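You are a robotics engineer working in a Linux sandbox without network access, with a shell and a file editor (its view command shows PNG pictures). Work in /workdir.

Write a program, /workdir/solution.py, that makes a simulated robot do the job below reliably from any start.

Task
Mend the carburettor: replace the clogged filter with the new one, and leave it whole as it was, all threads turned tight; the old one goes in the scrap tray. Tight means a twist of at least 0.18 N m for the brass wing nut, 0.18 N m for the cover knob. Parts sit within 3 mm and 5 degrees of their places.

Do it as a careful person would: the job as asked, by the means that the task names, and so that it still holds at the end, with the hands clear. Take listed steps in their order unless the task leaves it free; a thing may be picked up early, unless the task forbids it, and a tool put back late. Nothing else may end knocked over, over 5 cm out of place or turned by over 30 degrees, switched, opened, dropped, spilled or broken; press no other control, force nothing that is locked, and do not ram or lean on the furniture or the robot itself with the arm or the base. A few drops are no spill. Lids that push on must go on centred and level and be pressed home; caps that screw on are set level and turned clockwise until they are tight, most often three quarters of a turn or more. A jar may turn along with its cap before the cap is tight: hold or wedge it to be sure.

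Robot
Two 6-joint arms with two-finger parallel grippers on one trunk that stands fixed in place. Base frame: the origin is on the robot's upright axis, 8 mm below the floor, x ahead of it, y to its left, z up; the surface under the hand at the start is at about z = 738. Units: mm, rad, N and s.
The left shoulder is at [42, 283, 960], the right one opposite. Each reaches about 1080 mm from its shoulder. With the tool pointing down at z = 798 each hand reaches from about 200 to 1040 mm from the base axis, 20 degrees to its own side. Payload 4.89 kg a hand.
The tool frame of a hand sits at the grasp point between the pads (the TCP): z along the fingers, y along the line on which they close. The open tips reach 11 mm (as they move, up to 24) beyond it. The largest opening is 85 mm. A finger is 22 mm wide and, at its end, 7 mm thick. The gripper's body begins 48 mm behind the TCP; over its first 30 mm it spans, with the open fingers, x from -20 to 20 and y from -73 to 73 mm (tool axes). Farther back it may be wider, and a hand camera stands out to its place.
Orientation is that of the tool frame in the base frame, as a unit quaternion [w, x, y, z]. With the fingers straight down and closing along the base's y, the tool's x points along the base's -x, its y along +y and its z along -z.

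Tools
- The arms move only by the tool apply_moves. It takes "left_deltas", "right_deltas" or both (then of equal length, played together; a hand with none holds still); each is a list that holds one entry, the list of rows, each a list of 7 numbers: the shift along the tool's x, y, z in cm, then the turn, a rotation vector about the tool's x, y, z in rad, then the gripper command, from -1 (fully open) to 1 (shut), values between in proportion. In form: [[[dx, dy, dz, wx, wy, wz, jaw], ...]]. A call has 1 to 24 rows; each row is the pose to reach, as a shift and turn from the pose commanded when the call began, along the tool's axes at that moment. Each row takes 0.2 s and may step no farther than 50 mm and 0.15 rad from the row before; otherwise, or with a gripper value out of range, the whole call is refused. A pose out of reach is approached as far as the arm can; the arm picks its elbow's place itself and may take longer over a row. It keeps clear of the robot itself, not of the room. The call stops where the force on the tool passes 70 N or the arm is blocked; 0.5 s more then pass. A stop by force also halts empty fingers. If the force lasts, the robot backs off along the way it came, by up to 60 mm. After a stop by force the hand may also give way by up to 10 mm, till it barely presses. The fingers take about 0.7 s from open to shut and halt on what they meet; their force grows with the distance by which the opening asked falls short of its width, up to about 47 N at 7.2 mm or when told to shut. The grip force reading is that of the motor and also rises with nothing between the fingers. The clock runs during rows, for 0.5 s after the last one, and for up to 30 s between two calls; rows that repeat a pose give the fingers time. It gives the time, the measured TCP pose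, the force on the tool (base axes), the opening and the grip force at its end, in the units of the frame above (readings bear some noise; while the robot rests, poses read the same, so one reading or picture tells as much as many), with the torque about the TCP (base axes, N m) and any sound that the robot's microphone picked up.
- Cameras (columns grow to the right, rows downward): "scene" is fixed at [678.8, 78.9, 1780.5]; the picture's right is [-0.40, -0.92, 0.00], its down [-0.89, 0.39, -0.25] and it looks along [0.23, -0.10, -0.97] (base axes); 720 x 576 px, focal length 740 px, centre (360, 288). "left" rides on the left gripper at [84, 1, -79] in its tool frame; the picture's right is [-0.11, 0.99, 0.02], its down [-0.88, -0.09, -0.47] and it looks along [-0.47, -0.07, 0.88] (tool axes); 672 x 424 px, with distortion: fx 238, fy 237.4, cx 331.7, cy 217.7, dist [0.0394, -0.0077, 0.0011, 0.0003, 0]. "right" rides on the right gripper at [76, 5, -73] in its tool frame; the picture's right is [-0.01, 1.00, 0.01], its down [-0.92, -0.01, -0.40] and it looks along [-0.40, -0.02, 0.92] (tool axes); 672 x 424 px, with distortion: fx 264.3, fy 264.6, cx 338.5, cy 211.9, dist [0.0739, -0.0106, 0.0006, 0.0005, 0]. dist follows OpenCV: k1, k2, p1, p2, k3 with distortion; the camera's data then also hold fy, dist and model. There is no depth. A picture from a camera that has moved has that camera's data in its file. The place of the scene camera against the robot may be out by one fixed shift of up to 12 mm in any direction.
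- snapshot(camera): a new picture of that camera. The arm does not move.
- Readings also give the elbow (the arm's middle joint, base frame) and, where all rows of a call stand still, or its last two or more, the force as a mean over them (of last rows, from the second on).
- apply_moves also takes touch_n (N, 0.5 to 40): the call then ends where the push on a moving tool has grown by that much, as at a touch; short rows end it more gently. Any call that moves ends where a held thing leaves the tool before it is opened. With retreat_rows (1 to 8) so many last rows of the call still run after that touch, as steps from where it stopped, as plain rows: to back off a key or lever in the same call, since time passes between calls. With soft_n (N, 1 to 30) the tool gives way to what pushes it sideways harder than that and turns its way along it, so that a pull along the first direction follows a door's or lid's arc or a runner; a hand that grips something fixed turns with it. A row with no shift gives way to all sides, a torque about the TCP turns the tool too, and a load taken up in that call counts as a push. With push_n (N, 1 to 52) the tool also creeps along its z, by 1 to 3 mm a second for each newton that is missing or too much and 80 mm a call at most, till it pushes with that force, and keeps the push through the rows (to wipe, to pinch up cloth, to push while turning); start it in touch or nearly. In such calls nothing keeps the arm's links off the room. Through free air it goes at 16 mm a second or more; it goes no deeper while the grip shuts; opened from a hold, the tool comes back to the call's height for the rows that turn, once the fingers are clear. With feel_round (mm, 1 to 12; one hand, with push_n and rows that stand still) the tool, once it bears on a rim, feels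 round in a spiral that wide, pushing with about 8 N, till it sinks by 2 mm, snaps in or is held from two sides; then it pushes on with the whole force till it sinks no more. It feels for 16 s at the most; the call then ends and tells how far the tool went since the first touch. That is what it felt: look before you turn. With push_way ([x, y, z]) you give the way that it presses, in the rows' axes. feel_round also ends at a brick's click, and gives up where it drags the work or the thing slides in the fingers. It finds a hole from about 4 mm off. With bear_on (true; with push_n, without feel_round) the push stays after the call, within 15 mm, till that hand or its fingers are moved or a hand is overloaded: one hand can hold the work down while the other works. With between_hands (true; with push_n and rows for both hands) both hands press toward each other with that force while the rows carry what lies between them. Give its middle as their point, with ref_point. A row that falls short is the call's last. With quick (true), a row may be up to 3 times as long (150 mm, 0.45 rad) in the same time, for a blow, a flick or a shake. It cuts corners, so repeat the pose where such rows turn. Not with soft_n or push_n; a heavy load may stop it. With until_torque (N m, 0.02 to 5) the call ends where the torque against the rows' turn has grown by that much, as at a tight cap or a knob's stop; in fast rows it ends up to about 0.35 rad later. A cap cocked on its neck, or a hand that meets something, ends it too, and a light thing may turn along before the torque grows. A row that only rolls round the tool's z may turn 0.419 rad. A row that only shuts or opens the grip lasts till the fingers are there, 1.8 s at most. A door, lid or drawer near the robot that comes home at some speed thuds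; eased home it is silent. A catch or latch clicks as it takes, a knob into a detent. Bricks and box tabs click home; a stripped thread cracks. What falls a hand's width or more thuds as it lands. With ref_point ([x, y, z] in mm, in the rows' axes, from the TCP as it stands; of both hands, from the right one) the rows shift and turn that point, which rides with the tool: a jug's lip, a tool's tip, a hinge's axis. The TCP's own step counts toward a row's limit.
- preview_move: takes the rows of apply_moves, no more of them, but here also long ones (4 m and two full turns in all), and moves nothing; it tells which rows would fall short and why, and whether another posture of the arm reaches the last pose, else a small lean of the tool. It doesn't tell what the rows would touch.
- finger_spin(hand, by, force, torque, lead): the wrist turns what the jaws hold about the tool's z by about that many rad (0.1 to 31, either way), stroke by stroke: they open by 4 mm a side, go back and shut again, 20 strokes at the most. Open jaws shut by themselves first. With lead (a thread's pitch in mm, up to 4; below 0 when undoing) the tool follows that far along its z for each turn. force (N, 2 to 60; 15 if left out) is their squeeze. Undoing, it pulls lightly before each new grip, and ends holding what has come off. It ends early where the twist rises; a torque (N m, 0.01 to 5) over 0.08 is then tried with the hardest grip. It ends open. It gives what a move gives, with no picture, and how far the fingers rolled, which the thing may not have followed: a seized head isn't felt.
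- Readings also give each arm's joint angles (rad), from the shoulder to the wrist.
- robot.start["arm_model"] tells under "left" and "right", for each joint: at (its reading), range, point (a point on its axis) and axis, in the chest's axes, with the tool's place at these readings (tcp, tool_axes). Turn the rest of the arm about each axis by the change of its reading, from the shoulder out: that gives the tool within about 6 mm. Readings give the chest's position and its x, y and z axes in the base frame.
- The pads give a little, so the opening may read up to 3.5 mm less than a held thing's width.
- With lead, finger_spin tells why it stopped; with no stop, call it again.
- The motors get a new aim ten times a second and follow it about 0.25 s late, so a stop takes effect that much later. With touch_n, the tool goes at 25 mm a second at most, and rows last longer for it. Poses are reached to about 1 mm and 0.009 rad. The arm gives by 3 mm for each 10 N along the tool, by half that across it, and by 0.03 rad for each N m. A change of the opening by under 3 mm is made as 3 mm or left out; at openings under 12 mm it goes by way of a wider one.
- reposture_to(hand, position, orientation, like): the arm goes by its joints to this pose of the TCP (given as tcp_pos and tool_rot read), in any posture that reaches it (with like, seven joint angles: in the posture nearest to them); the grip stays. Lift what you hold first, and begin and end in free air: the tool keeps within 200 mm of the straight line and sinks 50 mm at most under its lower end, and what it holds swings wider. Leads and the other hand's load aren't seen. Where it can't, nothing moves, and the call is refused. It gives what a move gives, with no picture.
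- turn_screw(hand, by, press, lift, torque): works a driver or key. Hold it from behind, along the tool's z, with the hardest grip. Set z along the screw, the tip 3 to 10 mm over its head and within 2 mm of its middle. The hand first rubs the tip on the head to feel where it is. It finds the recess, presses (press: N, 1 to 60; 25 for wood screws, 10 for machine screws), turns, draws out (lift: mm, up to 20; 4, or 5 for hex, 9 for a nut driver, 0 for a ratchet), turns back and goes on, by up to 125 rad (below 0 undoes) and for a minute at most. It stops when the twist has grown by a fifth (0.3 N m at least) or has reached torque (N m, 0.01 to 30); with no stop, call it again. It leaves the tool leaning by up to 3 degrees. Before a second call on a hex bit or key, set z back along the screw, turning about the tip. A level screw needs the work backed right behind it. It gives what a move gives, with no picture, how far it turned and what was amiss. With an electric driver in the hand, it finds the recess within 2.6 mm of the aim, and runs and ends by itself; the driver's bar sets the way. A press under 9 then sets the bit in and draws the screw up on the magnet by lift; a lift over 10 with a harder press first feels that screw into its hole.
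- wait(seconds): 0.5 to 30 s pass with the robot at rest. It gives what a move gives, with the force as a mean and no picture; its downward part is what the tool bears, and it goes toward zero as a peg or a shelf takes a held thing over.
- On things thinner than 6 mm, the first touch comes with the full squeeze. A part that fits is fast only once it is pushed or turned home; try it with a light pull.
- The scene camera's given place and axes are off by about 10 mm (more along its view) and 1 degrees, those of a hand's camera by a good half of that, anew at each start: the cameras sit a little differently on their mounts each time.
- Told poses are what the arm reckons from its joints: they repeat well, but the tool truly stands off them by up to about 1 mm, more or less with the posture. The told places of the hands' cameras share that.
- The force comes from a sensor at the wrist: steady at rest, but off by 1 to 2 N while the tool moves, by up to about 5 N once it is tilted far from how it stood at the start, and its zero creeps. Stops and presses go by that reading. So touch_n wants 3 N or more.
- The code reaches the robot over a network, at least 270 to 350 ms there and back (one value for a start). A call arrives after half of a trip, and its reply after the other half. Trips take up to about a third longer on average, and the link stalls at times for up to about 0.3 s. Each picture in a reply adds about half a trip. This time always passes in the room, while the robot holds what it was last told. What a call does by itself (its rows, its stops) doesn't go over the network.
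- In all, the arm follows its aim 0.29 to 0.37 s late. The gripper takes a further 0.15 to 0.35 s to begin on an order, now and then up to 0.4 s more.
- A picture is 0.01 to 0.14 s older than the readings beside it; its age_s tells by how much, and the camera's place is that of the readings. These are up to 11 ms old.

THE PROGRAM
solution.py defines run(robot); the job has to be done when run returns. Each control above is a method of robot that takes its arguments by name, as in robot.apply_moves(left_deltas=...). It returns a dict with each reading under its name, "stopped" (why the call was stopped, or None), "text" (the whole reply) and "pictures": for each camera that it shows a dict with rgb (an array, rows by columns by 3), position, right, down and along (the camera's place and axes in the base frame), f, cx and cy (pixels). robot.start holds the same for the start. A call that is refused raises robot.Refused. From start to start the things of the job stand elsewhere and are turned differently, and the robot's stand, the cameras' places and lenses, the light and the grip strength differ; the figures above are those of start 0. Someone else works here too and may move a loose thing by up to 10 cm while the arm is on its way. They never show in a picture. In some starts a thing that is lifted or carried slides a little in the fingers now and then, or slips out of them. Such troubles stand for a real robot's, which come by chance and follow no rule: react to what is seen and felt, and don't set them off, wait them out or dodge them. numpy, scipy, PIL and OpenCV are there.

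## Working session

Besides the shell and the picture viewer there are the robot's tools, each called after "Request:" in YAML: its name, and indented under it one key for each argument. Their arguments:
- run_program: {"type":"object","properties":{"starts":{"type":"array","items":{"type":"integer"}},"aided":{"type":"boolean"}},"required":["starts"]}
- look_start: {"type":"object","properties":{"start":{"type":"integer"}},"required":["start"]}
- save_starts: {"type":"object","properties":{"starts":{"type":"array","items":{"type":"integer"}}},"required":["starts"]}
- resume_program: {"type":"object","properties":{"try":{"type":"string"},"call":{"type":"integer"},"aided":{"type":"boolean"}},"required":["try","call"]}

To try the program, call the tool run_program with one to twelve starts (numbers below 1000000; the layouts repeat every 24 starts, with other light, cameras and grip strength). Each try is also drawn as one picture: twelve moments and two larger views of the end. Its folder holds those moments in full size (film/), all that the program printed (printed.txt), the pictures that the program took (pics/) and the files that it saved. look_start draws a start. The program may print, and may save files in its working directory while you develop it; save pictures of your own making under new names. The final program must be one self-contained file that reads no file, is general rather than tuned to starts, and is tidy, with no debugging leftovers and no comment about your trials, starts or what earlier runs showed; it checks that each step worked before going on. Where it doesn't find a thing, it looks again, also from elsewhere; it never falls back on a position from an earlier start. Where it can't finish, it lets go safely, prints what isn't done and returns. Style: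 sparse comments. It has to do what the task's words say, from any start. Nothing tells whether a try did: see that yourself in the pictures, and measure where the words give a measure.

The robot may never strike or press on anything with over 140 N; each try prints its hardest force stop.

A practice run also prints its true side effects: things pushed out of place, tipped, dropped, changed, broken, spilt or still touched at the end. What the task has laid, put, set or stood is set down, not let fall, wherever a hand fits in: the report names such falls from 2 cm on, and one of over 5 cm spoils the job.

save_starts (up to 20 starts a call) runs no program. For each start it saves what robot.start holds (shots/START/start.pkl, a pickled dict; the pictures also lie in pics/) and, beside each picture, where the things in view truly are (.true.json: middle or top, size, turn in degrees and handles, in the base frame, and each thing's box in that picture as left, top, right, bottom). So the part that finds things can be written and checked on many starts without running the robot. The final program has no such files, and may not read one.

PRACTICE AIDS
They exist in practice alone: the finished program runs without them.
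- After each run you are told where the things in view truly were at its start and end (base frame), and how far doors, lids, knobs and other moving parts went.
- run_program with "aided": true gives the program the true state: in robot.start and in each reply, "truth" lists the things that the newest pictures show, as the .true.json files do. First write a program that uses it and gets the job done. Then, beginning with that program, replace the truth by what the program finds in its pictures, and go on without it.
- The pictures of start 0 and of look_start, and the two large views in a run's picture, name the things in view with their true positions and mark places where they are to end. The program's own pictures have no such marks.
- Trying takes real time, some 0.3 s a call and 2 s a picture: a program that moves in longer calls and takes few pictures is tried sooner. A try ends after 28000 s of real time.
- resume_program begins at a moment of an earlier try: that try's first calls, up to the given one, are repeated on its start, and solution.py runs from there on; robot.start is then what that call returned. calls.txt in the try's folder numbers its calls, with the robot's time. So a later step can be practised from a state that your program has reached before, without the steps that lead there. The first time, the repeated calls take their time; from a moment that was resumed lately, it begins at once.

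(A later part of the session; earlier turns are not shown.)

```bash
cd /workdir && ls . src dev runs && wc -l src/* && cat src/a_motion.py src/b_shapes.py
```

```text
.:
__pycache__
dev
old
pics
runs
shots
solution.py
src
start0

dev:
base.py
build.sh
cal0.py
caly.pkl
col.py
data.py
drops.py
ed.py
ev.py
evcal.py
evins.py
evloc.py
exp1.py
exp2.py
hooks.py
job.py
mont.py
motion.py
off.py
rec.py
res.py
shapes.py
sight.py
slides.py
story.py
sum.py
threads.py
top.py
truth.py
tune.py
tw.py

runs:
003_start0
004_start0
005_start0
006_start0
007_start0
008_start0
009_start0
010_start0
011_start0
012_start0
013_start0
014_start0
015_start0
016_start0
017_start0
018_start1
019_start15
019_start16
019_start17
019_start18
019_start19
019_start2
019_start20
019_start21
019_start4
019_start7
019_start8
019_start9
020_start3
020_start5
021_start0
021_start10
021_start1006
021_start1011
021_start1022
021_start12
021_start17
021_start18
021_start2
021_start20
021_start21
021_start9
022_start9
023_start9
024_start0
024_start10
024_start22
024_start9
025_start10
026_start10
026_start22
026_start49
026_start51
026_start52
026_start54
026_start55
026_start56
026_start61
026_start62
026_start63
026_start67
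027_start72
027_start73
027_start75
027_start76
027_start77
027_start78
027_start80
027_start83
027_start85
027_start87
027_start91
027_start95

src:
a_motion.py
b_shapes.py
c_sight.py
d_bench.py
e_job.py
  216 src/a_motion.py
  125 src/b_shapes.py
  250 src/c_sight.py
  202 src/d_bench.py
  600 src/e_job.py
 1393 total
"""Changes the carburettor's air filter: knob, cover, wing nut and end plate come off and go back on."""
from collections import namedtuple
from contextlib import contextmanager
from itertools import product

import cv2
import numpy as np
from scipy import ndimage
from scipy.spatial import cKDTree
from scipy.spatial.transform import Rotation

UP = np.array([0.0, 0.0, 1.0])
TURN = 2 * np.pi


class Trouble(Exception):
    """A step did not work out; it may be tried again."""


def spin(vector):
    return Rotation.from_rotvec(vector).as_matrix()


def unit(v):
    return v / (np.linalg.norm(v, axis=-1, keepdims=True) + 1e-12)


def wrap(angle, period=TURN):
    return (angle + period / 2) % period - period / 2


def ramp(value, low, high):
    return np.clip((value - low) / (high - low), 0, 1).astype(np.float32)


def apart(a, b):
    return np.hypot(a[..., 0] - b[0], a[..., 1] - b[1])


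def at_height(point, z):
    return np.array([point[0], point[1], z], float)


# Arms

def tool_frame(yaw, lean=0.0):
    """Fingers down, closing line level; lean swings the fingers toward the camera's side."""
    return spin(UP * yaw) @ np.diag([-1.0, 1.0, -1.0]) @ spin([0.0, lean, 0.0])


def tip_length(gap):
    return np.sqrt(57.5 ** 2 - (gap / 2 - 5.5) ** 2) - 33.2


def finger_sections(gap, side, margin=0.0):
    """Corners of a finger's cross-sections from its tip to its root, in tool axes."""
    tip = tip_length(gap)
    levels = [(tip + margin, 11, 8), (tip - 38, 11, 24), (tip - 42, 19, 34), (-70, 20, 45 - gap / 6)]
    return np.array([[(x * (half + margin), side * (gap / 2 + y), z) for x in (-1, 0, 1)
                      for y in (-margin, thick + margin)] for z, half, thick in levels])


def hand_points(gap):
    """Points on the fingers, the gripper's body and the camera, in tool axes."""
    fingers = [np.linspace(a, b, 6).reshape(-1, 3) for side in (-1, 1)
               for a, b in zip(finger_sections(gap, side), finger_sections(gap, side)[1:])]
    palm = product((-20, 0, 20), (-20, 0, 20), [-48])
    body = product((-58, -30, 0, 35), (-38, 0, 38), (-88, -125))
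    camera = product((60, 85, 105), (-18, 0, 18), (-72, -105))
    return np.vstack([*fingers, *palm, *body, *camera])


class Arm:
    """One arm, with the pose that it was last told."""

    LINKS, OFFSET, WRIST, TOOL = 817.0, 134.0, 100.0, 242.0

    def __init__(self, robot, side):
        self.robot, self.side, self.reply = robot, side, robot.start
        self.sign = 1 if side == "left" else -1
        self.base = np.add(robot.start["chest position"], robot.start["arm_model"][side]["point"][0])
        self.opening = min(self.gap, 85.0)
        self.home = np.array([500.0, self.sign * 400, 1040])
        self.camera = Camera(robot, side, self)
        self.held = self.dropped = self.width = None
        self.resync()

    def read(self, name):
        return np.array(self.reply[f"{self.side}_{name}"], float)

    @property
    def pos(self):
        return self.read("tcp_pos")

    @property
    def rot(self):
        return Rotation.from_quat(np.roll(self.read("tool_rot"), -1)).as_matrix()

    @property
    def gap(self):
        return float(self.read("finger_gap"))

    @property
    def twist(self):
        return self.sign * self.read("joint angles")[6]

    @property
    def yaw(self):
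        rough = self.twist - self.sign * self.read("joint angles")[0]
        return rough + wrap(np.arctan2(-self.aim_rot[0, 1], self.aim_rot[1, 1]) - rough)

    @property
    def lean(self):
        return np.arctan2(self.aim_rot[2, 0], -self.aim_rot[2, 2])

    @property
    def load(self):
        return self.held.carried(self.pos, self.rot)

    @property
    def squeeze(self):
        """The opening to ask for: narrow parts get the hardest grip."""
        return self.width - 5.5 if self.width > 20 else 0.0

    def resync(self):
        self.aim, self.aim_rot = self.pos, self.rot

    def heading(self, point):
        """Yaw of the tool over a point when the wrist is not twisted."""
        way = point[:2] - self.base[:2]
        return np.arctan2(way[1], way[0]) + self.sign * np.arcsin(min(1, self.OFFSET / np.hypot(*way)))

    def posture(self, pos, yaw, lean):
        """How far the arm is from full stretch at this pose, and the twist of its wrist."""
        rot = tool_frame(yaw, lean)
        wrist = pos - self.TOOL * rot[:, 2]
        normal = spin(UP * self.heading(wrist))[:, 1]
        link = unit(np.cross(rot[:, 2], normal))
        stretch = np.linalg.norm(np.cross(wrist - self.WRIST * link - self.base, normal))
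        rough = yaw - self.heading(wrist)
        return self.LINKS - stretch, rough + wrap(np.arctan2(-link @ rot[:, 1], -link @ rot[:, 0]) - rough)

    def reaches(self, pos, yaw, lean):
        slack, twist = self.posture(pos, yaw, lean)
        return (12 if abs(lean) > 0.1 else 0) < slack < 550 and abs(twist) < 2.9

    def reachable(self, pos, yaw, lean):
        """The position, drawn toward the shoulder as far as needed."""
        pos = np.array(pos, float)
        while self.posture(pos, yaw, lean)[0] < 1:
            pos[:2] -= unit(pos[:2] - self.base[:2]) / 2
        return pos

    def play(self, poses, **options):
        """Runs (position, rotation, opening) rows in one call; true if it was stopped."""
        rows, last = [], np.zeros(3)
        for pos, rot, opening in poses:
            turn = Rotation.from_matrix(self.aim_rot.T @ rot).as_rotvec()
            last = min(turn, turn - TURN * unit(turn), key=lambda t: np.linalg.norm(t - last))
            shift = self.aim_rot.T @ (pos - self.aim) / 10
            rows.append([*map(float, shift), *map(float, last), float(np.clip(1 - opening / 42.5, -1, 1))])
        self.reply = self.robot.apply_moves(**{f"{self.side}_deltas": [rows]}, **options)
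        begin = self.aim
        self.aim, self.aim_rot, self.opening = poses[-1]
        stopped = self.reply["stopped"] or ""
        miss = max(np.linalg.norm(self.pos - self.aim), 40 * np.linalg.norm(self.rot - self.aim_rot))
        if "row's line" in stopped:
            way = unit(self.aim - begin)
            self.aim = begin + way * (way @ (self.pos - begin))
        elif stopped or "push_n" in options or miss > 2.5:
            self.resync()
        if self.held and (self.gap < self.opening + 1.2 or "left the tool" in stopped):
            self.dropped, self.held = self.load, None
            raise Trouble(f"the {self.dropped.name} slipped out of the fingers")
        if stopped and not options:
            raise Trouble(f"the {self.side} hand was {stopped}")
        if miss > 5 and "out of reach" in self.reply["text"]:
            raise Trouble(f"the {self.side} hand fell short")
        return bool(stopped)

    def move(self, pos=None, yaw=None, lean=None, opening=None, step=40.0, rest=0, **options):
        """Goes along a straight line; true if it was stopped on the way."""
        begin = np.array([*self.aim, self.yaw, self.lean])
        end = begin.copy()
        for part, value in ((slice(0, 3), pos), (3, yaw), (4, lean)):
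            if value is not None:
                end[part] = value
        end[:3] = self.reachable(end[:3], *end[3:])
        opening = self.opening if opening is None else opening
        way, skew = end - begin, Rotation.from_matrix(tool_frame(*begin[3:]).T @ self.aim_rot).as_rotvec()
        count = int(np.ceil(max(1, np.linalg.norm(way[:3]) / step, np.linalg.norm([*way[3:], *skew]) / 0.12)))
        poses = []
        for share in np.minimum(np.arange(1, count + rest + 1) / count, 1):
            row = begin + way * share
            poses.append((row[:3], tool_frame(*row[3:]) @ spin(skew * (1 - share)), opening))
        return any(self.play(poses[k:k + 24], **options) for k in range(0, len(poses), 24))

    def roll(self, angle, sink=0.0, opening=None, step=0.4, **options):
        """Turns clockwise about the tool's axis, after setting the opening if one is given."""
        poses = [] if opening is None else [(self.aim, self.aim_rot, opening)]
        opening = self.opening if opening is None else opening
        count = int(max(1, np.ceil(abs(angle) / step)))
        for share in np.arange(1, count + 1) / count:
            poses.append((self.aim + self.aim_rot[:, 2] * sink * share,
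                          self.aim_rot @ spin(UP * angle * share), opening))
        return any(self.play(poses[k:k + 24], **options) for k in range(0, len(poses), 24))

    def press(self, force, **options):
        self.move(rest=5, push_n=force, push_way=(-self.aim_rot[2]).tolist(), **options)

    def go_home(self):
        self.move(self.home, self.heading(self.home) + np.clip(self.twist, -2.7, 2.7), 0)

    def grip(self, opening):
        self.play([(self.aim, self.aim_rot, min(opening, 85))])
        return self.gap


# Shapes, in mm at the carburettor's nominal size

class Solid:
    """A profile of (radius, height) corners swept round the z axis along an outline."""

    def __init__(self, profile, bore=0.0, outline=np.ones_like, count=72, rot=np.eye(3), shift=(0, 0, 0), creases=True):
        self.profile, self.bore, self.outline = np.array(profile, float), bore, outline
        self.rot, self.shift = rot, np.array(shift, float)
        corners = np.array([(bore, profile[0][1]), *profile, (bore, profile[-1][1])], float)
        pitch = max(1.2, TURN * self.profile[:, 0].max() / count)
        loop = np.vstack([np.linspace(a, b, int(np.hypot(*(b - a)) / pitch) + 1, endpoint=False)
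                          for a, b in zip(corners, np.roll(corners, -1, 0))])
        angle = np.arange(count) * TURN / count
        radius = np.maximum(loop[:, :1], 0.01) * outline(angle)
        mesh = np.dstack([radius * np.cos(angle), radius * np.sin(angle), loop[:, 1:] + 0 * angle]) @ rot.T + shift
        ring, rib = np.roll(mesh, -1, 1) - mesh, np.roll(mesh, -1, 0) - mesh
        face = unit(np.cross(ring + np.roll(ring, -1, 0), rib))
        real = np.concatenate([radius, radius]) > 0.1
        self.points = np.concatenate([mesh + ring / 2, mesh + rib / 2])[real]
        self.ways = unit(np.concatenate([ring, rib])[real])
        self.faces = np.stack([np.concatenate([face, face])[real],
                               np.concatenate([np.roll(face, 1, 0), np.roll(face, 1, 1)])[real]])
        convex = np.sum(np.cross(*self.faces) * self.ways, -1) * np.repeat([1, -1], radius.size)[real.ravel()] > 0
        self.sharp = creases & convex & (np.sum(self.faces[0] * self.faces[1], -1) < 0.5)

    def contains(self, points):
        x, y, z = np.moveaxis((points - self.shift) @ self.rot, -1, 0)
        radii, heights = self.profile.T
        inside = (z > heights[0] + 0.2) & (z < heights[-1] - 0.2)
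        x, y, z = x[inside], y[inside], z[inside]
        radius = np.hypot(x, y) / self.outline(np.arctan2(y, x))
        inside[inside] = (radius > self.bore * 1.04) & (radius < np.interp(z, heights, radii) - 0.3)
        return inside

    def front(self, eye):
        """Points on the faces that are turned toward the eye."""
        return self.points[np.sum(self.faces * unit(eye - self.points), -1).min(0) > 0.55]

    def edges(self, eye):
        """Points, directions and outward ways of the edges that face the eye, and which lie on the outline."""
        front = np.sum(self.faces * (eye - self.points), -1) > 0
        limb = front[0] != front[1]
        seen = limb | (self.sharp & front[0])
        return self.points[seen], self.ways[seen], self.faces.sum(0)[seen], limb[seen]


def oblong(aspect, power):
    return lambda a: (np.abs(np.cos(a)) ** power + np.abs(np.sin(a) / aspect) ** power) ** (-1 / power)


ELEMENT = Solid([(29.75, 0), (29.75, 4), (29, 6), (29, 46), (29.75, 48), (29.75, 52)], bore=18.6)
SHOULDER = [(33.5 + 5.95 * np.cos(a), 55.05 + 11.1 * np.sin(a)) for a in np.linspace(0, np.pi / 2, 5)]
SCREWS = [Solid([(4, 12.4), (4, 14.4)], count=16, shift=(x, y, 0), creases=False)
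          for x in (-68.2, 68.2) for y in (-52.7, 52.7)]
WINGS = [Solid([(8.1, -1.7), (8.1, 1.7)], outline=oblong(0.673, 2), count=32, creases=False,
               rot=spin([0, -0.654 * side, 0]) @ spin([np.pi / 2, 0, 0]), shift=(10.8 * side, 0, 9))
         for side in (-1, 1)]
SHAPES = {
    "base": [Solid([(77.0, 2.55), (77.2, 12.4)], outline=oblong(0.798, 60), count=160, creases=False), *SCREWS],
    "body": [Solid([(30, 13), (42, 44), (42, 52)], creases=False),
             Solid([(4.0, 52), (4.0, 122), (3.1, 123), (3.1, 146)], count=16)],
    "old filter": [ELEMENT],
    "new filter": [ELEMENT],
    "plate": [Solid([(29.65, 0), (30, 5.2), (28.8, 6.4), (16, 8.3)], bore=4.3)],
    "nut": [Solid([(8.15, 0), (7.25, 9.3)], bore=4.3, count=40), *WINGS],
    "cover": [Solid([(39.4, 0), *SHOULDER, (23.9, 66.65), (23.9, 81.1), (21.4, 83.1)], bore=3.4)],
    "knob": [Solid([(17.3, 8.2), (17.3, 17.5), (15.8, 18.6)], outline=lambda a: 1 - 0.084 * (1 - np.cos(6 * a)),
                   count=96, creases=False),
             Solid([(8.8, 0), (8.8, 8.2)], bore=3.3, count=32)],
}
PERIOD = {"base": np.pi, "nut": np.pi, "knob": np.pi / 3}


class Thing:
    """A shape at a place; pos is the middle of its foot."""

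    def __init__(self, name, pos, rot=np.eye(3), scale=1.0):
        self.name, self.pos, self.rot, self.scale = name, np.array(pos, float), rot, scale
        self.solids = SHAPES[name]
        self.radius = self.solids[0].profile[:, 0].max() * scale
        self.height = self.solids[0].profile[-1, 1] * scale
        self.top = self.pos + rot[:, 2] * self.height
        self.middle = (self.pos + self.top) / 2
        self.yaw = np.arctan2(rot[1, 0], rot[0, 0])
        self.tilt = np.arccos(np.clip(rot[2, 2], -1, 1))

    def moved(self, shift=0.0, turn=(0, 0, 0), growth=0.0):
        """Shifted, and turned and grown about its middle."""
        rot = spin(turn) @ self.rot
        pos = self.middle + shift - rot[:, 2] * self.height * (1 + growth) / 2
        return Thing(self.name, pos, rot, self.scale * (1 + growth))

    def carried(self, pos, rot):
        """From the axes of a tool at this pose into the base frame."""
        return Thing(self.name, pos + rot @ self.pos, rot @ self.rot, self.scale)

    def gripped(self, pos, rot):
        """From the base frame into the axes of a tool at this pose."""
        return self.carried(-rot.T @ pos, rot.T)

    def spins(self, step=np.pi / 12):
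        """Its turns about its own axis that look different."""
        return [self.moved(turn=self.rot[:, 2] * a) for a in np.arange(0, PERIOD.get(self.name, step) - 0.01, step)]

    def levelled(self):
        """Set exactly upright or upside down, if it nearly is."""
        axis = self.rot[:, 2]
        return self.moved(turn=np.cross(axis, UP) * axis[2]) if np.sin(self.tilt) < 0.085 else self

    def outward(self, points):
        return (np.asarray(points) * self.scale) @ self.rot.T + self.pos

    def inward(self, points):
        return (points - self.pos) @ self.rot / self.scale

    @property
    def cloud(self):
        return self.outward(np.vstack([solid.points for solid in self.solids]))

    @property
    def ground(self):
        """The point under its middle, level with its lowest point."""
        return at_height(self.middle, self.cloud[:, 2].min())
```

```bash
cd /workdir && cat src/c_sight.py src/d_bench.py
```

```text
# Sight

CELL = 3.0
AHEAD = np.array([850.0, 0.0, 735.0])
GRID = np.dstack(np.meshgrid(np.arange(300, 1150, CELL), np.arange(-750, 750, CELL), 0.0))

# Ranges of log(red / green), log(green / blue) and log(brightness), less the cast that the bench's wood shows.
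CAST = np.array([0.55, 0.3, 1.0])
COLOURS = {
    "wood": [(-0.04, 0.04), (-0.07, 0.05), (-0.6, 0.3)],
    "tray": [(-1.0, -0.22), (0.06, 0.7), (-1.9, 0.1)],
    "cover": [(0.9, 3.0), (-0.6, 0.75), (-1.3, 0.6)],
    "new filter": [(0.0, 0.95), (0.42, 2.2), (-0.9, 0.6)],
    "old filter": [(0.2, 0.52), (0.05, 0.55), (-1.7, -0.15)],
    "nut": [(0.0, 0.36), (0.38, 1.7), (-1.1, 0.6)],
    "plate": [(-0.2, 0.04), (-0.2, 0.05), (-0.5, 0.8)],
    "knob": [(-0.2, 0.05), (-0.2, 0.06), (-1.9, -0.3)],
    "base": [(-0.25, 0.05), (-0.3, 0.06), (-1.9, -0.2)],
}


def contrast(name, step):
    """Size of a step in colour; on the glossy cover, steps in plain brightness are highlights."""
    return np.linalg.norm(step - (name == "cover") * step.mean(-1, keepdims=True), axis=-1)


class View:
    """A picture with the camera that took it."""

    def __init__(self, picture, fix=np.zeros(9), wood=np.zeros(3)):
        self.rgb = cv2.GaussianBlur(np.asarray(picture["rgb"], np.float32), (0, 0), 0.7)
        red, green, blue = logs = np.log(np.moveaxis(self.rgb, -1, 0) + 6)
        self.shades = np.dstack([red - green, green - blue, logs.max(0)])
        self.wood, self.tints, self.fresh = wood, {}, 1
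        self.told_eye = np.array(picture["position"], float)
        self.told_axes = np.array([picture[axis] for axis in ("right", "down", "along")], float)
        self.told_focal = np.array([picture["f"], picture.get("fy", picture["f"])], float)
        self.told_centre = np.array([picture["cx"], picture["cy"]], float) - 0.5
        self.dist = np.array(picture.get("dist", np.zeros(5)), float)
        self.adjust(fix)
        self.clear = np.zeros(self.rgb.shape[:2], np.uint8)
        self.clear[3:-3, 3:-3] = 1

    def adjust(self, fix):
        self.eye = self.told_eye + fix[:3] @ self.told_axes
        self.axes = spin(fix[3:6]) @ self.told_axes
        self.centre = self.told_centre + fix[6:8]
        self.focal = self.told_focal * (1 + fix[8])

    def bend(self, flat):
        k1, k2, p1, p2, k3 = self.dist
        x, y = flat[..., 0], flat[..., 1]
        r2 = np.minimum(x * x + y * y, 3.5)
        gain = 1 + r2 * (k1 + r2 * (k2 + r2 * k3))
        return np.stack([x * gain + 2 * p1 * x * y + p2 * (r2 + 2 * x * x),
                         y * gain + 2 * p2 * x * y + p1 * (r2 + 2 * y * y)], -1)

    def project(self, points):
        local = (points - self.eye) @ self.axes.T
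        flat = np.clip(local[..., :2] / np.maximum(local[..., 2:], 1.0), -8, 8)
        return self.bend(flat) * self.focal + self.centre

    def mask_fingers(self, pos, rot, gap, margin):
        self.tool = pos, rot
        for side in (-1, 1):
            sections = self.project(finger_sections(gap, side, margin) @ rot.T + pos).round().astype(np.int32)
            for pair in zip(sections, sections[1:]):
                cv2.fillConvexPoly(self.clear, cv2.convexHull(np.vstack(pair)), 0)

    def keep_changes(self, before):
        """Leaves out what an earlier picture from the same place shows alike."""
        if np.linalg.norm(self.told_eye - before.told_eye) < 10:
            low, high = (bound(before.rgb, np.ones((5, 5))) for bound in (cv2.erode, cv2.dilate))
            self.fresh = ramp(np.maximum(low - self.rgb, self.rgb - high).max(-1), 3, 10)

    def tint(self, name):
        """How well each pixel has the thing's colour, from 0 to 1."""
        if name not in self.tints:
            cast, where = (1, self.clear) if name == "wood" else (CAST, (self.clear - self.tint("wood")) * self.fresh)
            low, high = np.float32(np.transpose(COLOURS[name]) + cast * self.wood)
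            self.tints[name] = ramp(np.minimum(self.shades - low, high - self.shades).min(-1), -0.06, 0) * where
        return self.tints[name]

    def unhidden(self, points, things):
        steps = np.concatenate([np.arange(1.5, 20, 1.5), np.arange(20, 190, 4.0)])
        rays = points[:, None] + unit(self.eye - points)[:, None] * steps[:, None]
        seen = sample(self.clear, self.project(points)[None])[0] > 0
        for thing in things:
            for solid in thing.solids:
                seen[seen] = ~solid.contains(thing.inward(rays[seen])).any(1)
        return seen

    def edges(self, thing, others=()):
        """The thing's edge points in sight: in its own axes, as pixels, their normals, and if on its outline."""
        eye = thing.inward(self.eye)
        local, ways, outs, limb = map(np.concatenate, zip(*(solid.edges(eye) for solid in thing.solids)))
        pixels, ahead, aside = (self.project(thing.outward(local + 0.1 * step)) for step in (0, ways, outs))
        normals = unit(ahead - pixels)[:, ::-1] * [1, -1]
        normals *= np.sign(np.sum(normals * (aside - pixels), 1))[:, None]
        grown = [other.moved(growth=0.04) for other in others if other is not thing]
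        seen = self.unhidden(thing.outward(local), [thing, *grown])
        return local[seen], pixels[seen], normals[seen], limb[seen]

    def seek(self, name, pixels, normals, reach, image=None):
        """Offset along each normal to the best edge, and its strength; a given image has to fall outward."""
        offsets = np.arange(-reach - 1, reach + 1.1, 0.5)
        strip = sample(self.rgb if image is None else image, pixels[:, None] + normals[:, None] * offsets[:, None])
        slope = strip[:, :-2] - strip[:, 2:]
        slope = contrast(name, slope) if image is None else np.maximum(slope, 0) * 60
        left, middle, right = slope[:, :-2], slope[:, 1:-1], slope[:, 2:]
        peaks = middle * ((middle >= left) & (middle > right))
        best = np.argmax(peaks * np.exp(-(offsets[2:-2] / reach) ** 2), 1)
        pick = np.arange(len(best)), best
        fine = (left - right)[pick] / np.minimum((left - 2 * middle + right)[pick], -1e-6) / 4
        return offsets[2:-2][best] + np.clip(fine, -0.5, 0.5), peaks[pick]


class Camera:
    """A camera, with the correction of its told place and the colour in which it shows the bench."""

    def __init__(self, robot, name, arm=None):
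        self.robot, self.name, self.arm = robot, name, arm
        self.fix, self.wood = np.zeros(9), np.zeros(3)
        picture = robot.start["pictures"][name]
        if arm:
            view = View(picture)
            self.bracket = view.axes @ (arm.pos - view.eye), view.axes @ arm.rot
        view = self.look(6, picture)
        pixels = view.project(AHEAD + lattice(200, step=10)[None] * [1, 2, 1])
        self.wood = np.median(sample(view.shades, pixels)[sample(view.clear, pixels) > 0], 0)

    def look(self, margin=1.5, picture=None):
        view = View(picture or self.robot.snapshot(camera=self.name)["pictures"][self.name], self.fix, self.wood)
        if self.arm:
            pos, rot = self.bracket
            view.mask_fingers(view.told_eye + pos @ view.told_axes, view.told_axes.T @ rot, self.arm.gap, margin)
        return view


def sample(image, pixels):
    if not pixels.size:
        return np.zeros(pixels.shape[:2] + image.shape[2:])
    return cv2.remap(image, pixels.astype(np.float32), None, cv2.INTER_LINEAR)


def fit(views, build, spread, reaches, start=None, others=(), images=None):
    """Fits the edges of the things that build(values) sets up; spread is how far the values may stray from 0.

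    Gives the values and, per view and thing, the share of its edge points that were met and their number."""
    spread = np.array(spread, float)
    values = np.zeros(len(spread)) if start is None else np.array(start, float)
    free = np.flatnonzero(spread)
    for reach in reaches:
        things, marks = build(values), []
        for k, view in enumerate(views):
            for n, thing in enumerate(things):
                local, pixels, normals, limb = view.edges(thing, [*things, *others])
                offset, strength = view.seek(thing.name, pixels, normals, reach, images and images[k])
                weight = ramp(strength, 2.5, 9.0) * (limb if images else 1)
                marks.append((view, n, local, pixels + normals * offset[:, None], normals, weight))

        def misses(trial):
            placed = build(trial)
            return np.concatenate([np.sum((view.project(placed[n].outward(local)) - goal) * normals, 1)
                                   for view, n, local, goal, normals, _ in marks])

        weights, noise = np.concatenate([mark[-1] for mark in marks]), reach / 4
        miss = misses(values)
        slopes = np.stack([(misses(values + nudge / 1e3) - miss) * 1e3 for nudge in np.diag(spread)[free]], 1)
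        change = np.zeros(len(free))
        for softness in (3, 2, 1, 1):
            trust = weights / (1 + ((miss + slopes @ change) / (noise * softness)) ** 2) ** 2 / (2 * noise) ** 2
            change = -np.linalg.solve(slopes.T * trust @ slopes + np.eye(len(free)),
                                      slopes.T @ (trust * miss) + values[free] / spread[free])
        values[free] += change * spread[free]
    met = (np.abs(misses(values)) < 0.8) * weights
    parts = np.split(met, np.cumsum([len(mark[-1]) for mark in marks])[:-1])
    counts = np.reshape([len(part) for part in parts], (len(views), -1))
    return values, np.reshape([part.sum() for part in parts], counts.shape) / np.maximum(counts, 1), counts


def likeness(view, thing, shifts=np.zeros((1, 3)), others=(), span=1.0):
    """For each shift of the thing: how well the picture has its edges, and its colour."""
    local, _, normals, _ = view.edges(thing, others)
    inside = thing.outward(np.vstack([solid.front(thing.inward(view.eye)) for solid in thing.solids]))
    inside = inside[::len(inside) // 80 | 1]
    inside = inside[view.unhidden(inside, [thing, *others])]
    if min(len(local), len(inside)) < 8:
        return np.zeros((2, len(shifts)))
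    skip = len(local) // 100 + 1
    pixels, normals = view.project(thing.outward(local[::skip]) + shifts[:, None]), normals[::skip]
    step = sample(view.rgb, pixels + span * normals) - sample(view.rgb, pixels - span * normals)
    return np.array([np.mean(np.tanh(contrast(thing.name, step) / 50) * sample(view.clear, pixels), 1),
                     np.mean(sample(view.tint(thing.name), view.project(inside + shifts[:, None])), 1)])


def refine(views, thing, spread, others=(), axes=np.eye(3)):
    """Fits the thing's shift and turn in the given axes; gives it with the quality of the match."""
    idle = thing.rot[:, 2] * (thing.name not in PERIOD)

    def build(values):
        turn = axes @ values[3:6]
        return [thing.moved(axes @ values[:3], turn - idle * (idle @ turn), values[6])]

    values, shares, counts = fit(views, build, [*spread, 0.1 / thing.radius], [4, 2.5, 1.5, 1.5], others=others)
    found = build([*values[:6], 0])[0]
    least = 0 if thing.name == "base" else 0.65  # share of the edges that has to be in sight
    colour = max(likeness(view, found, others=others)[1, 0] for view in views)
    whole = sum(len(view.edges(found)[0]) for view in views)
    return found, np.sum(shares * counts) / max(counts.sum(), whole * least, 50) * ramp(colour, 0.1, 0.35)


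def recognise(views, guesses, shifts, spread, others=(), axes=np.eye(3)):
    """Tries the guessed poses at all shifts, refines the likeliest, and gives the best with its quality."""
    tried = []
    for guess in guesses:
        edges, colour = np.mean([likeness(view, guess, shifts, others, 1.8) for view in views], 0)
        scores = edges * (0.3 + colour)
        tried.append((scores.max(), guess.moved(shifts[scores.argmax()])))
    tried.sort(key=lambda entry: -entry[0])
    fits = [refine(views, thing, spread, others, axes) for _, thing in tried[:2 + len(tried) // 12]]
    return max(fits, key=lambda entry: entry[1])


def lattice(across, upright=(0,), step=2.0):
    line = np.arange(-(across // step), across // step + 1) * step
    return np.array(list(product(line, line, upright)), float)


def plan_view(views, name, z):
    """For each cell of the grid at height z, the share of the views that show the thing's colour there."""
    pixels = [view.project(GRID + z * UP) for view in views]
    tinted = sum(sample(view.tint(name), place) for view, place in zip(views, pixels))
    seen = sum(sample(view.clear, place) for view, place in zip(views, pixels))
    return tinted / np.maximum(seen, min(2, len(views)))


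def sightings(views, name, radius, heights):
    """Patches of the thing's colour and size, as (strength, point), the strongest first."""
    found = []
    for z in heights:
        plan = plan_view(views, name, z) ** 2
        inner, outer = (ndimage.gaussian_filter(plan, share * radius / CELL) for share in (0.5, 1.3))
        peaks = (inner - outer == ndimage.maximum_filter(inner - outer, 15)) & (inner - outer > 0.08)
        found += zip((inner - outer)[peaks], GRID[peaks] + z * UP)
    found.sort(key=lambda entry: -entry[0])
    return [(strength, point) for k, (strength, point) in enumerate(found)
            if all(apart(point, other) > radius + 10 for _, other in found[:k])]


# The bench

STUD, CROWN = 146.0, 153.6
SEAT = {"old filter": 51.85, "new filter": 51.85, "plate": 103.6, "nut": 111.8, "cover": 51.85, "knob": 135.0}
TALL = ("old filter", "new filter", "cover")
TWISTS = np.linspace(-2.7, 2.7, 13)
LEANS = np.array([-0.65, -0.5, -0.35, -0.2, 0, 0.2, 0.35, 0.45, 0.55, 0.65, 0.75, 0.85, 0.95, 1.1])

# Height and width where the pads go, least height of the fingertips, most tilt, and the axis to close along.
Hold = namedtuple("Hold", "height width floor tilt axis", defaults=[4, None])
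HOLDS = {
    "old filter": [Hold(40, 60, 28)],
    "new filter": [Hold(40, 60, 28)],
    "plate": [Hold(3, 60, 1.5)],
    "nut": [Hold(6, 16.4, 3, axis=1), Hold(12.5, 35, 1, axis=0)],
    "cover": [Hold(76, 47.6, 67.7, tilt=2.2), Hold(30, 79, 2)],
    "knob": [Hold(12.5, 33, 3.5)],
}
Grasp = namedtuple("Grasp", "cost pos yaw lean width")


def gape(width):
    return np.clip(width + 18, 44, 85)


def righted(thing, yaw, lean):
    """The lean at which a part that is held at this yaw and lean would stand upright."""
    fall = np.arctan2(thing.rot[:, 2] @ tool_frame(yaw)[:, 0], thing.rot[2, 2])
    return 0.2 + wrap(lean + fall - 0.2) if thing.tilt > 0.06 else lean


def grasp_point(thing, hold, yaw, lean, ground):
    """The TCP that sets the pads on the hold: by their middle, or near the ground by their lowest corner."""
    def corner(angle):
        return tool_frame(yaw, angle) @ [-11 * np.sign(angle), 0, 9]

    height, slant = hold.height * thing.scale, righted(thing, yaw, lean)
    if abs(slant) < 1.5:
        height = max(height, hold.floor * thing.scale - corner(slant)[2])
    pad = thing.pos + thing.rot[:, 2] * height
    pad += corner(lean) * max(ground + 1.2 - pad[2] - corner(lean)[2], 0) / corner(lean)[2]
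    return pad - tool_frame(yaw, lean)[:, 2] * (tip_length(hold.width * thing.scale) - 9)


class Bench:
    """Where everything is, and where a hand fits."""

    def __init__(self):
        self.base = Thing("base", AHEAD)
        self.mounted = dict.fromkeys(("old filter", "plate", "nut", "cover", "knob"), 0.0)  # height over its seat
        self.loose = {}
        self.room = self.tray = np.zeros(GRID.shape[:2])  # distance of each cell from the border

    @property
    def scale(self):
        return self.base.scale

    @property
    def table(self):
        return self.base.pos[2]

    @property
    def body(self):
        return Thing("body", self.base.pos, scale=self.scale)

    def level(self, height):
        return self.base.pos + UP * height * self.scale

    def seated(self, name):
        return Thing(name, self.level(SEAT[name]) + UP * self.mounted.get(name, 0), scale=self.scale)

    def where(self, name):
        return self.loose.get(name) or self.seated(name)

    def forget(self, name):
        self.mounted.pop(name, None)
        self.loose.pop(name, None)

    def note(self, thing):
        self.forget(thing.name)
        if apart(thing.pos, self.base.pos) < (16 if thing.name in TALL else 5) and thing.tilt < 0.3:
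            self.mounted[thing.name] = max(thing.pos[2] - self.level(SEAT[thing.name])[2], -1)
        else:
            self.loose[thing.name] = thing.levelled()

    def scenery(self, without=None):
        return [self.body, *(self.where(name) for name in (*self.mounted, *self.loose) if name != without)]

    def obstacles(self, without=None, point=np.zeros(3)):
        """What a hand has to keep clear of; at a point on the stud, that is not the carburettor."""
        rim = GRID[(self.tray > 0) & (self.tray < 7)] + UP * (self.table + 28)
        things = [thing for thing in (self.base, *self.scenery()) if thing.name != without
                  and max(apart(point, self.base.pos), apart(thing.pos, self.base.pos)) > 16]
        return cKDTree(np.vstack([rim, *(thing.cloud for thing in things)]))

    def map_room(self, views):
        bare = ndimage.binary_closing(plan_view(views, "wood", self.table) > 0.4, iterations=2)
        self.room = ndimage.distance_transform_edt(bare) * CELL

    def green(self, views):
        return np.minimum(*(plan_view(views, "tray", self.table + z) for z in (0, 28)))

    def map_tray(self, views):
        green = self.green(views)
        labels = ndimage.label(ndimage.binary_opening(green > 0.45))[0]
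        sizes = np.bincount(labels[green > 0.6], minlength=2)[1:]
        if sizes.max() * CELL ** 2 < 3000:
            raise Trouble("the scrap tray is not in sight")
        hull = cv2.convexHull(np.argwhere(labels.T == sizes.argmax() + 1).astype(np.int32))
        self.tray = ndimage.distance_transform_edt(cv2.fillConvexPoly(np.zeros_like(labels), hull, 1)) * CELL

    def tray_moved(self, view):
        green = (self.green([view]) > 0.6) & (apart(GRID, view.eye) < 250)
        inside = ndimage.binary_dilation(self.tray > 0, iterations=4)
        return np.sum(green & inside) < 100 or np.sum(green & ~inside) > 80

    def tray_place(self, arm):
        good = self.tray > min(45, self.tray.max() - 3)
        cost = 2 * np.maximum(apart(GRID, arm.base) - 985, 0) - ndimage.gaussian_filter(self.tray, 5)
        return at_height(GRID[good][cost[good].argmin()], self.table + 4)

    def parking(self, arms):
        """A bare place near the carburettor that both arms reach."""
        margin = np.minimum(self.room - 75, apart(GRID, self.base.pos) - 175)
        for thing in self.loose.values():
            margin = np.minimum(margin, apart(GRID, thing.middle) - 90 - thing.radius)
        stretch = np.max([apart(GRID, arm.base) for arm in arms], 0)
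        cost = apart(GRID, self.base.pos) + np.maximum(stretch, 870) - np.minimum(self.room, 130)
        cost -= 20 * np.minimum(margin, 0)
        return at_height(GRID.reshape(-1, 3)[cost.argmin()], self.table)

    def fits(self, arm, obstacles, pos, yaw, lean, opening):
        """Whether the hand can stand at this pose."""
        if not arm.reaches(pos, yaw, lean):
            return False
        shape = hand_points(opening)
        hand = pos + shape @ tool_frame(yaw, lean).T
        clear = obstacles.query(hand, distance_upper_bound=20)[0] > np.interp(shape[:, 2], (-70, 15), (16, 1))
        return clear.all() and hand[:, 2].min() > self.table - 1

    def steadying(self, arm):
        """How shut fingers get onto the base plate from the side: a place to start from, the place, yaw and lean."""
        obstacles = self.obstacles("base")
        corners = self.base.outward([(x * i, y * j, 12.4) for x, y in ((66, 38), (54, 51))
                                     for i, j in product((-1, 1), repeat=2)])
        corners = sorted(corners, key=lambda point: apart(point, arm.base))[:4]
        for lean, twist, point in product((0.95, 0.75), (2.7, 2.3, -2.7, 1.9, -2.3), corners):
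            yaw = arm.heading(point) + arm.sign * twist
            rot = tool_frame(yaw, lean)
            pos = point - rot @ [-11, 0, tip_length(0)]
            way = np.linspace(pos - 150 * rot[:, 2] + 40 * UP, pos + 10 * UP, 6)
            inward = unit(rot[:2, 2]) @ unit(self.base.pos[:2] - point[:2]) > 0.7
            if inward and all(self.fits(arm, obstacles, place, yaw, lean, 0) for place in way):
                return way[0], pos, yaw, lean
        return None

    def delivery(self, arm, obstacles, held, goal, twist, lean, width):
        """The tool's position and yaw that stand the held part on the goal, if there are any."""
        foot = held.carried(0, tool_frame(0, lean)).ground
        for turn in sorted([twist, *TWISTS], key=lambda t: abs(t - twist)):
            yaw = arm.heading(goal) + turn
            pos = goal - spin(UP * yaw) @ foot
            over = pos + UP * max(0, self.table + 40 - goal[2])
            if arm.reaches(over, yaw, lean) and self.fits(arm, obstacles, pos, yaw, lean, gape(width)):
                return pos, yaw
        return None

    def grasps(self, arm, thing):
        tall, upright, ground = thing.name in TALL, thing.tilt < 0.4, thing.ground
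        heading = arm.heading(ground)
        for rank, hold in enumerate(HOLDS[thing.name][:1 if upright else None]):
            line = np.cross(UP, thing.rot[:, 2]) if hold.axis is None else thing.rot[:, hold.axis]
            if thing.tilt > hold.tilt or abs(line[2]) > 0.6:
                continue
            across = wrap(np.arctan2(-line[0], line[1]) - heading + np.array([0, np.pi]))
            for twist, lean in product(TWISTS if np.linalg.norm(line) < 0.39 else across, LEANS):
                yaw = heading + twist
                if upright:
                    cost = 3 * abs(lean - 0.35 * tall) + 0.1 * abs(twist - 2.7 * arm.sign * tall)
                else:
                    end = righted(thing, yaw, lean)
                    cost = 10 * abs(end - np.clip(end, LEANS[0], LEANS[-1])) + abs(lean + 0.2) + rank
                pos = grasp_point(thing, hold, yaw, lean, ground[2])
                yield Grasp(cost, pos, yaw, lean, hold.width * self.scale)

    def grasp(self, arm, thing, goal=None):
        """The handiest way for the arm to take the part and bring it to the goal, if there is one."""
        here = self.obstacles(thing.name, thing.pos)
        there = None if goal is None else self.obstacles(thing.name, goal)
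        by_stud = thing.name in self.mounted or goal is not None
        for grasp in sorted(self.grasps(arm, thing), key=lambda g: g.cost):
            _, pos, yaw, lean, width = grasp
            # The stud has to pass the palm, and the flat parts need level fingertips.
            if by_stud and (abs(lean) < 0.3 if thing.name in TALL else lean):
                continue
            if self.fits(arm, here, pos, yaw, lean, gape(width)):
                held = thing.gripped(pos, tool_frame(yaw, lean))
                if goal is None or self.delivery(arm, there, held, goal, 2.7 * arm.sign, lean, width):
                    return grasp
        return None
```

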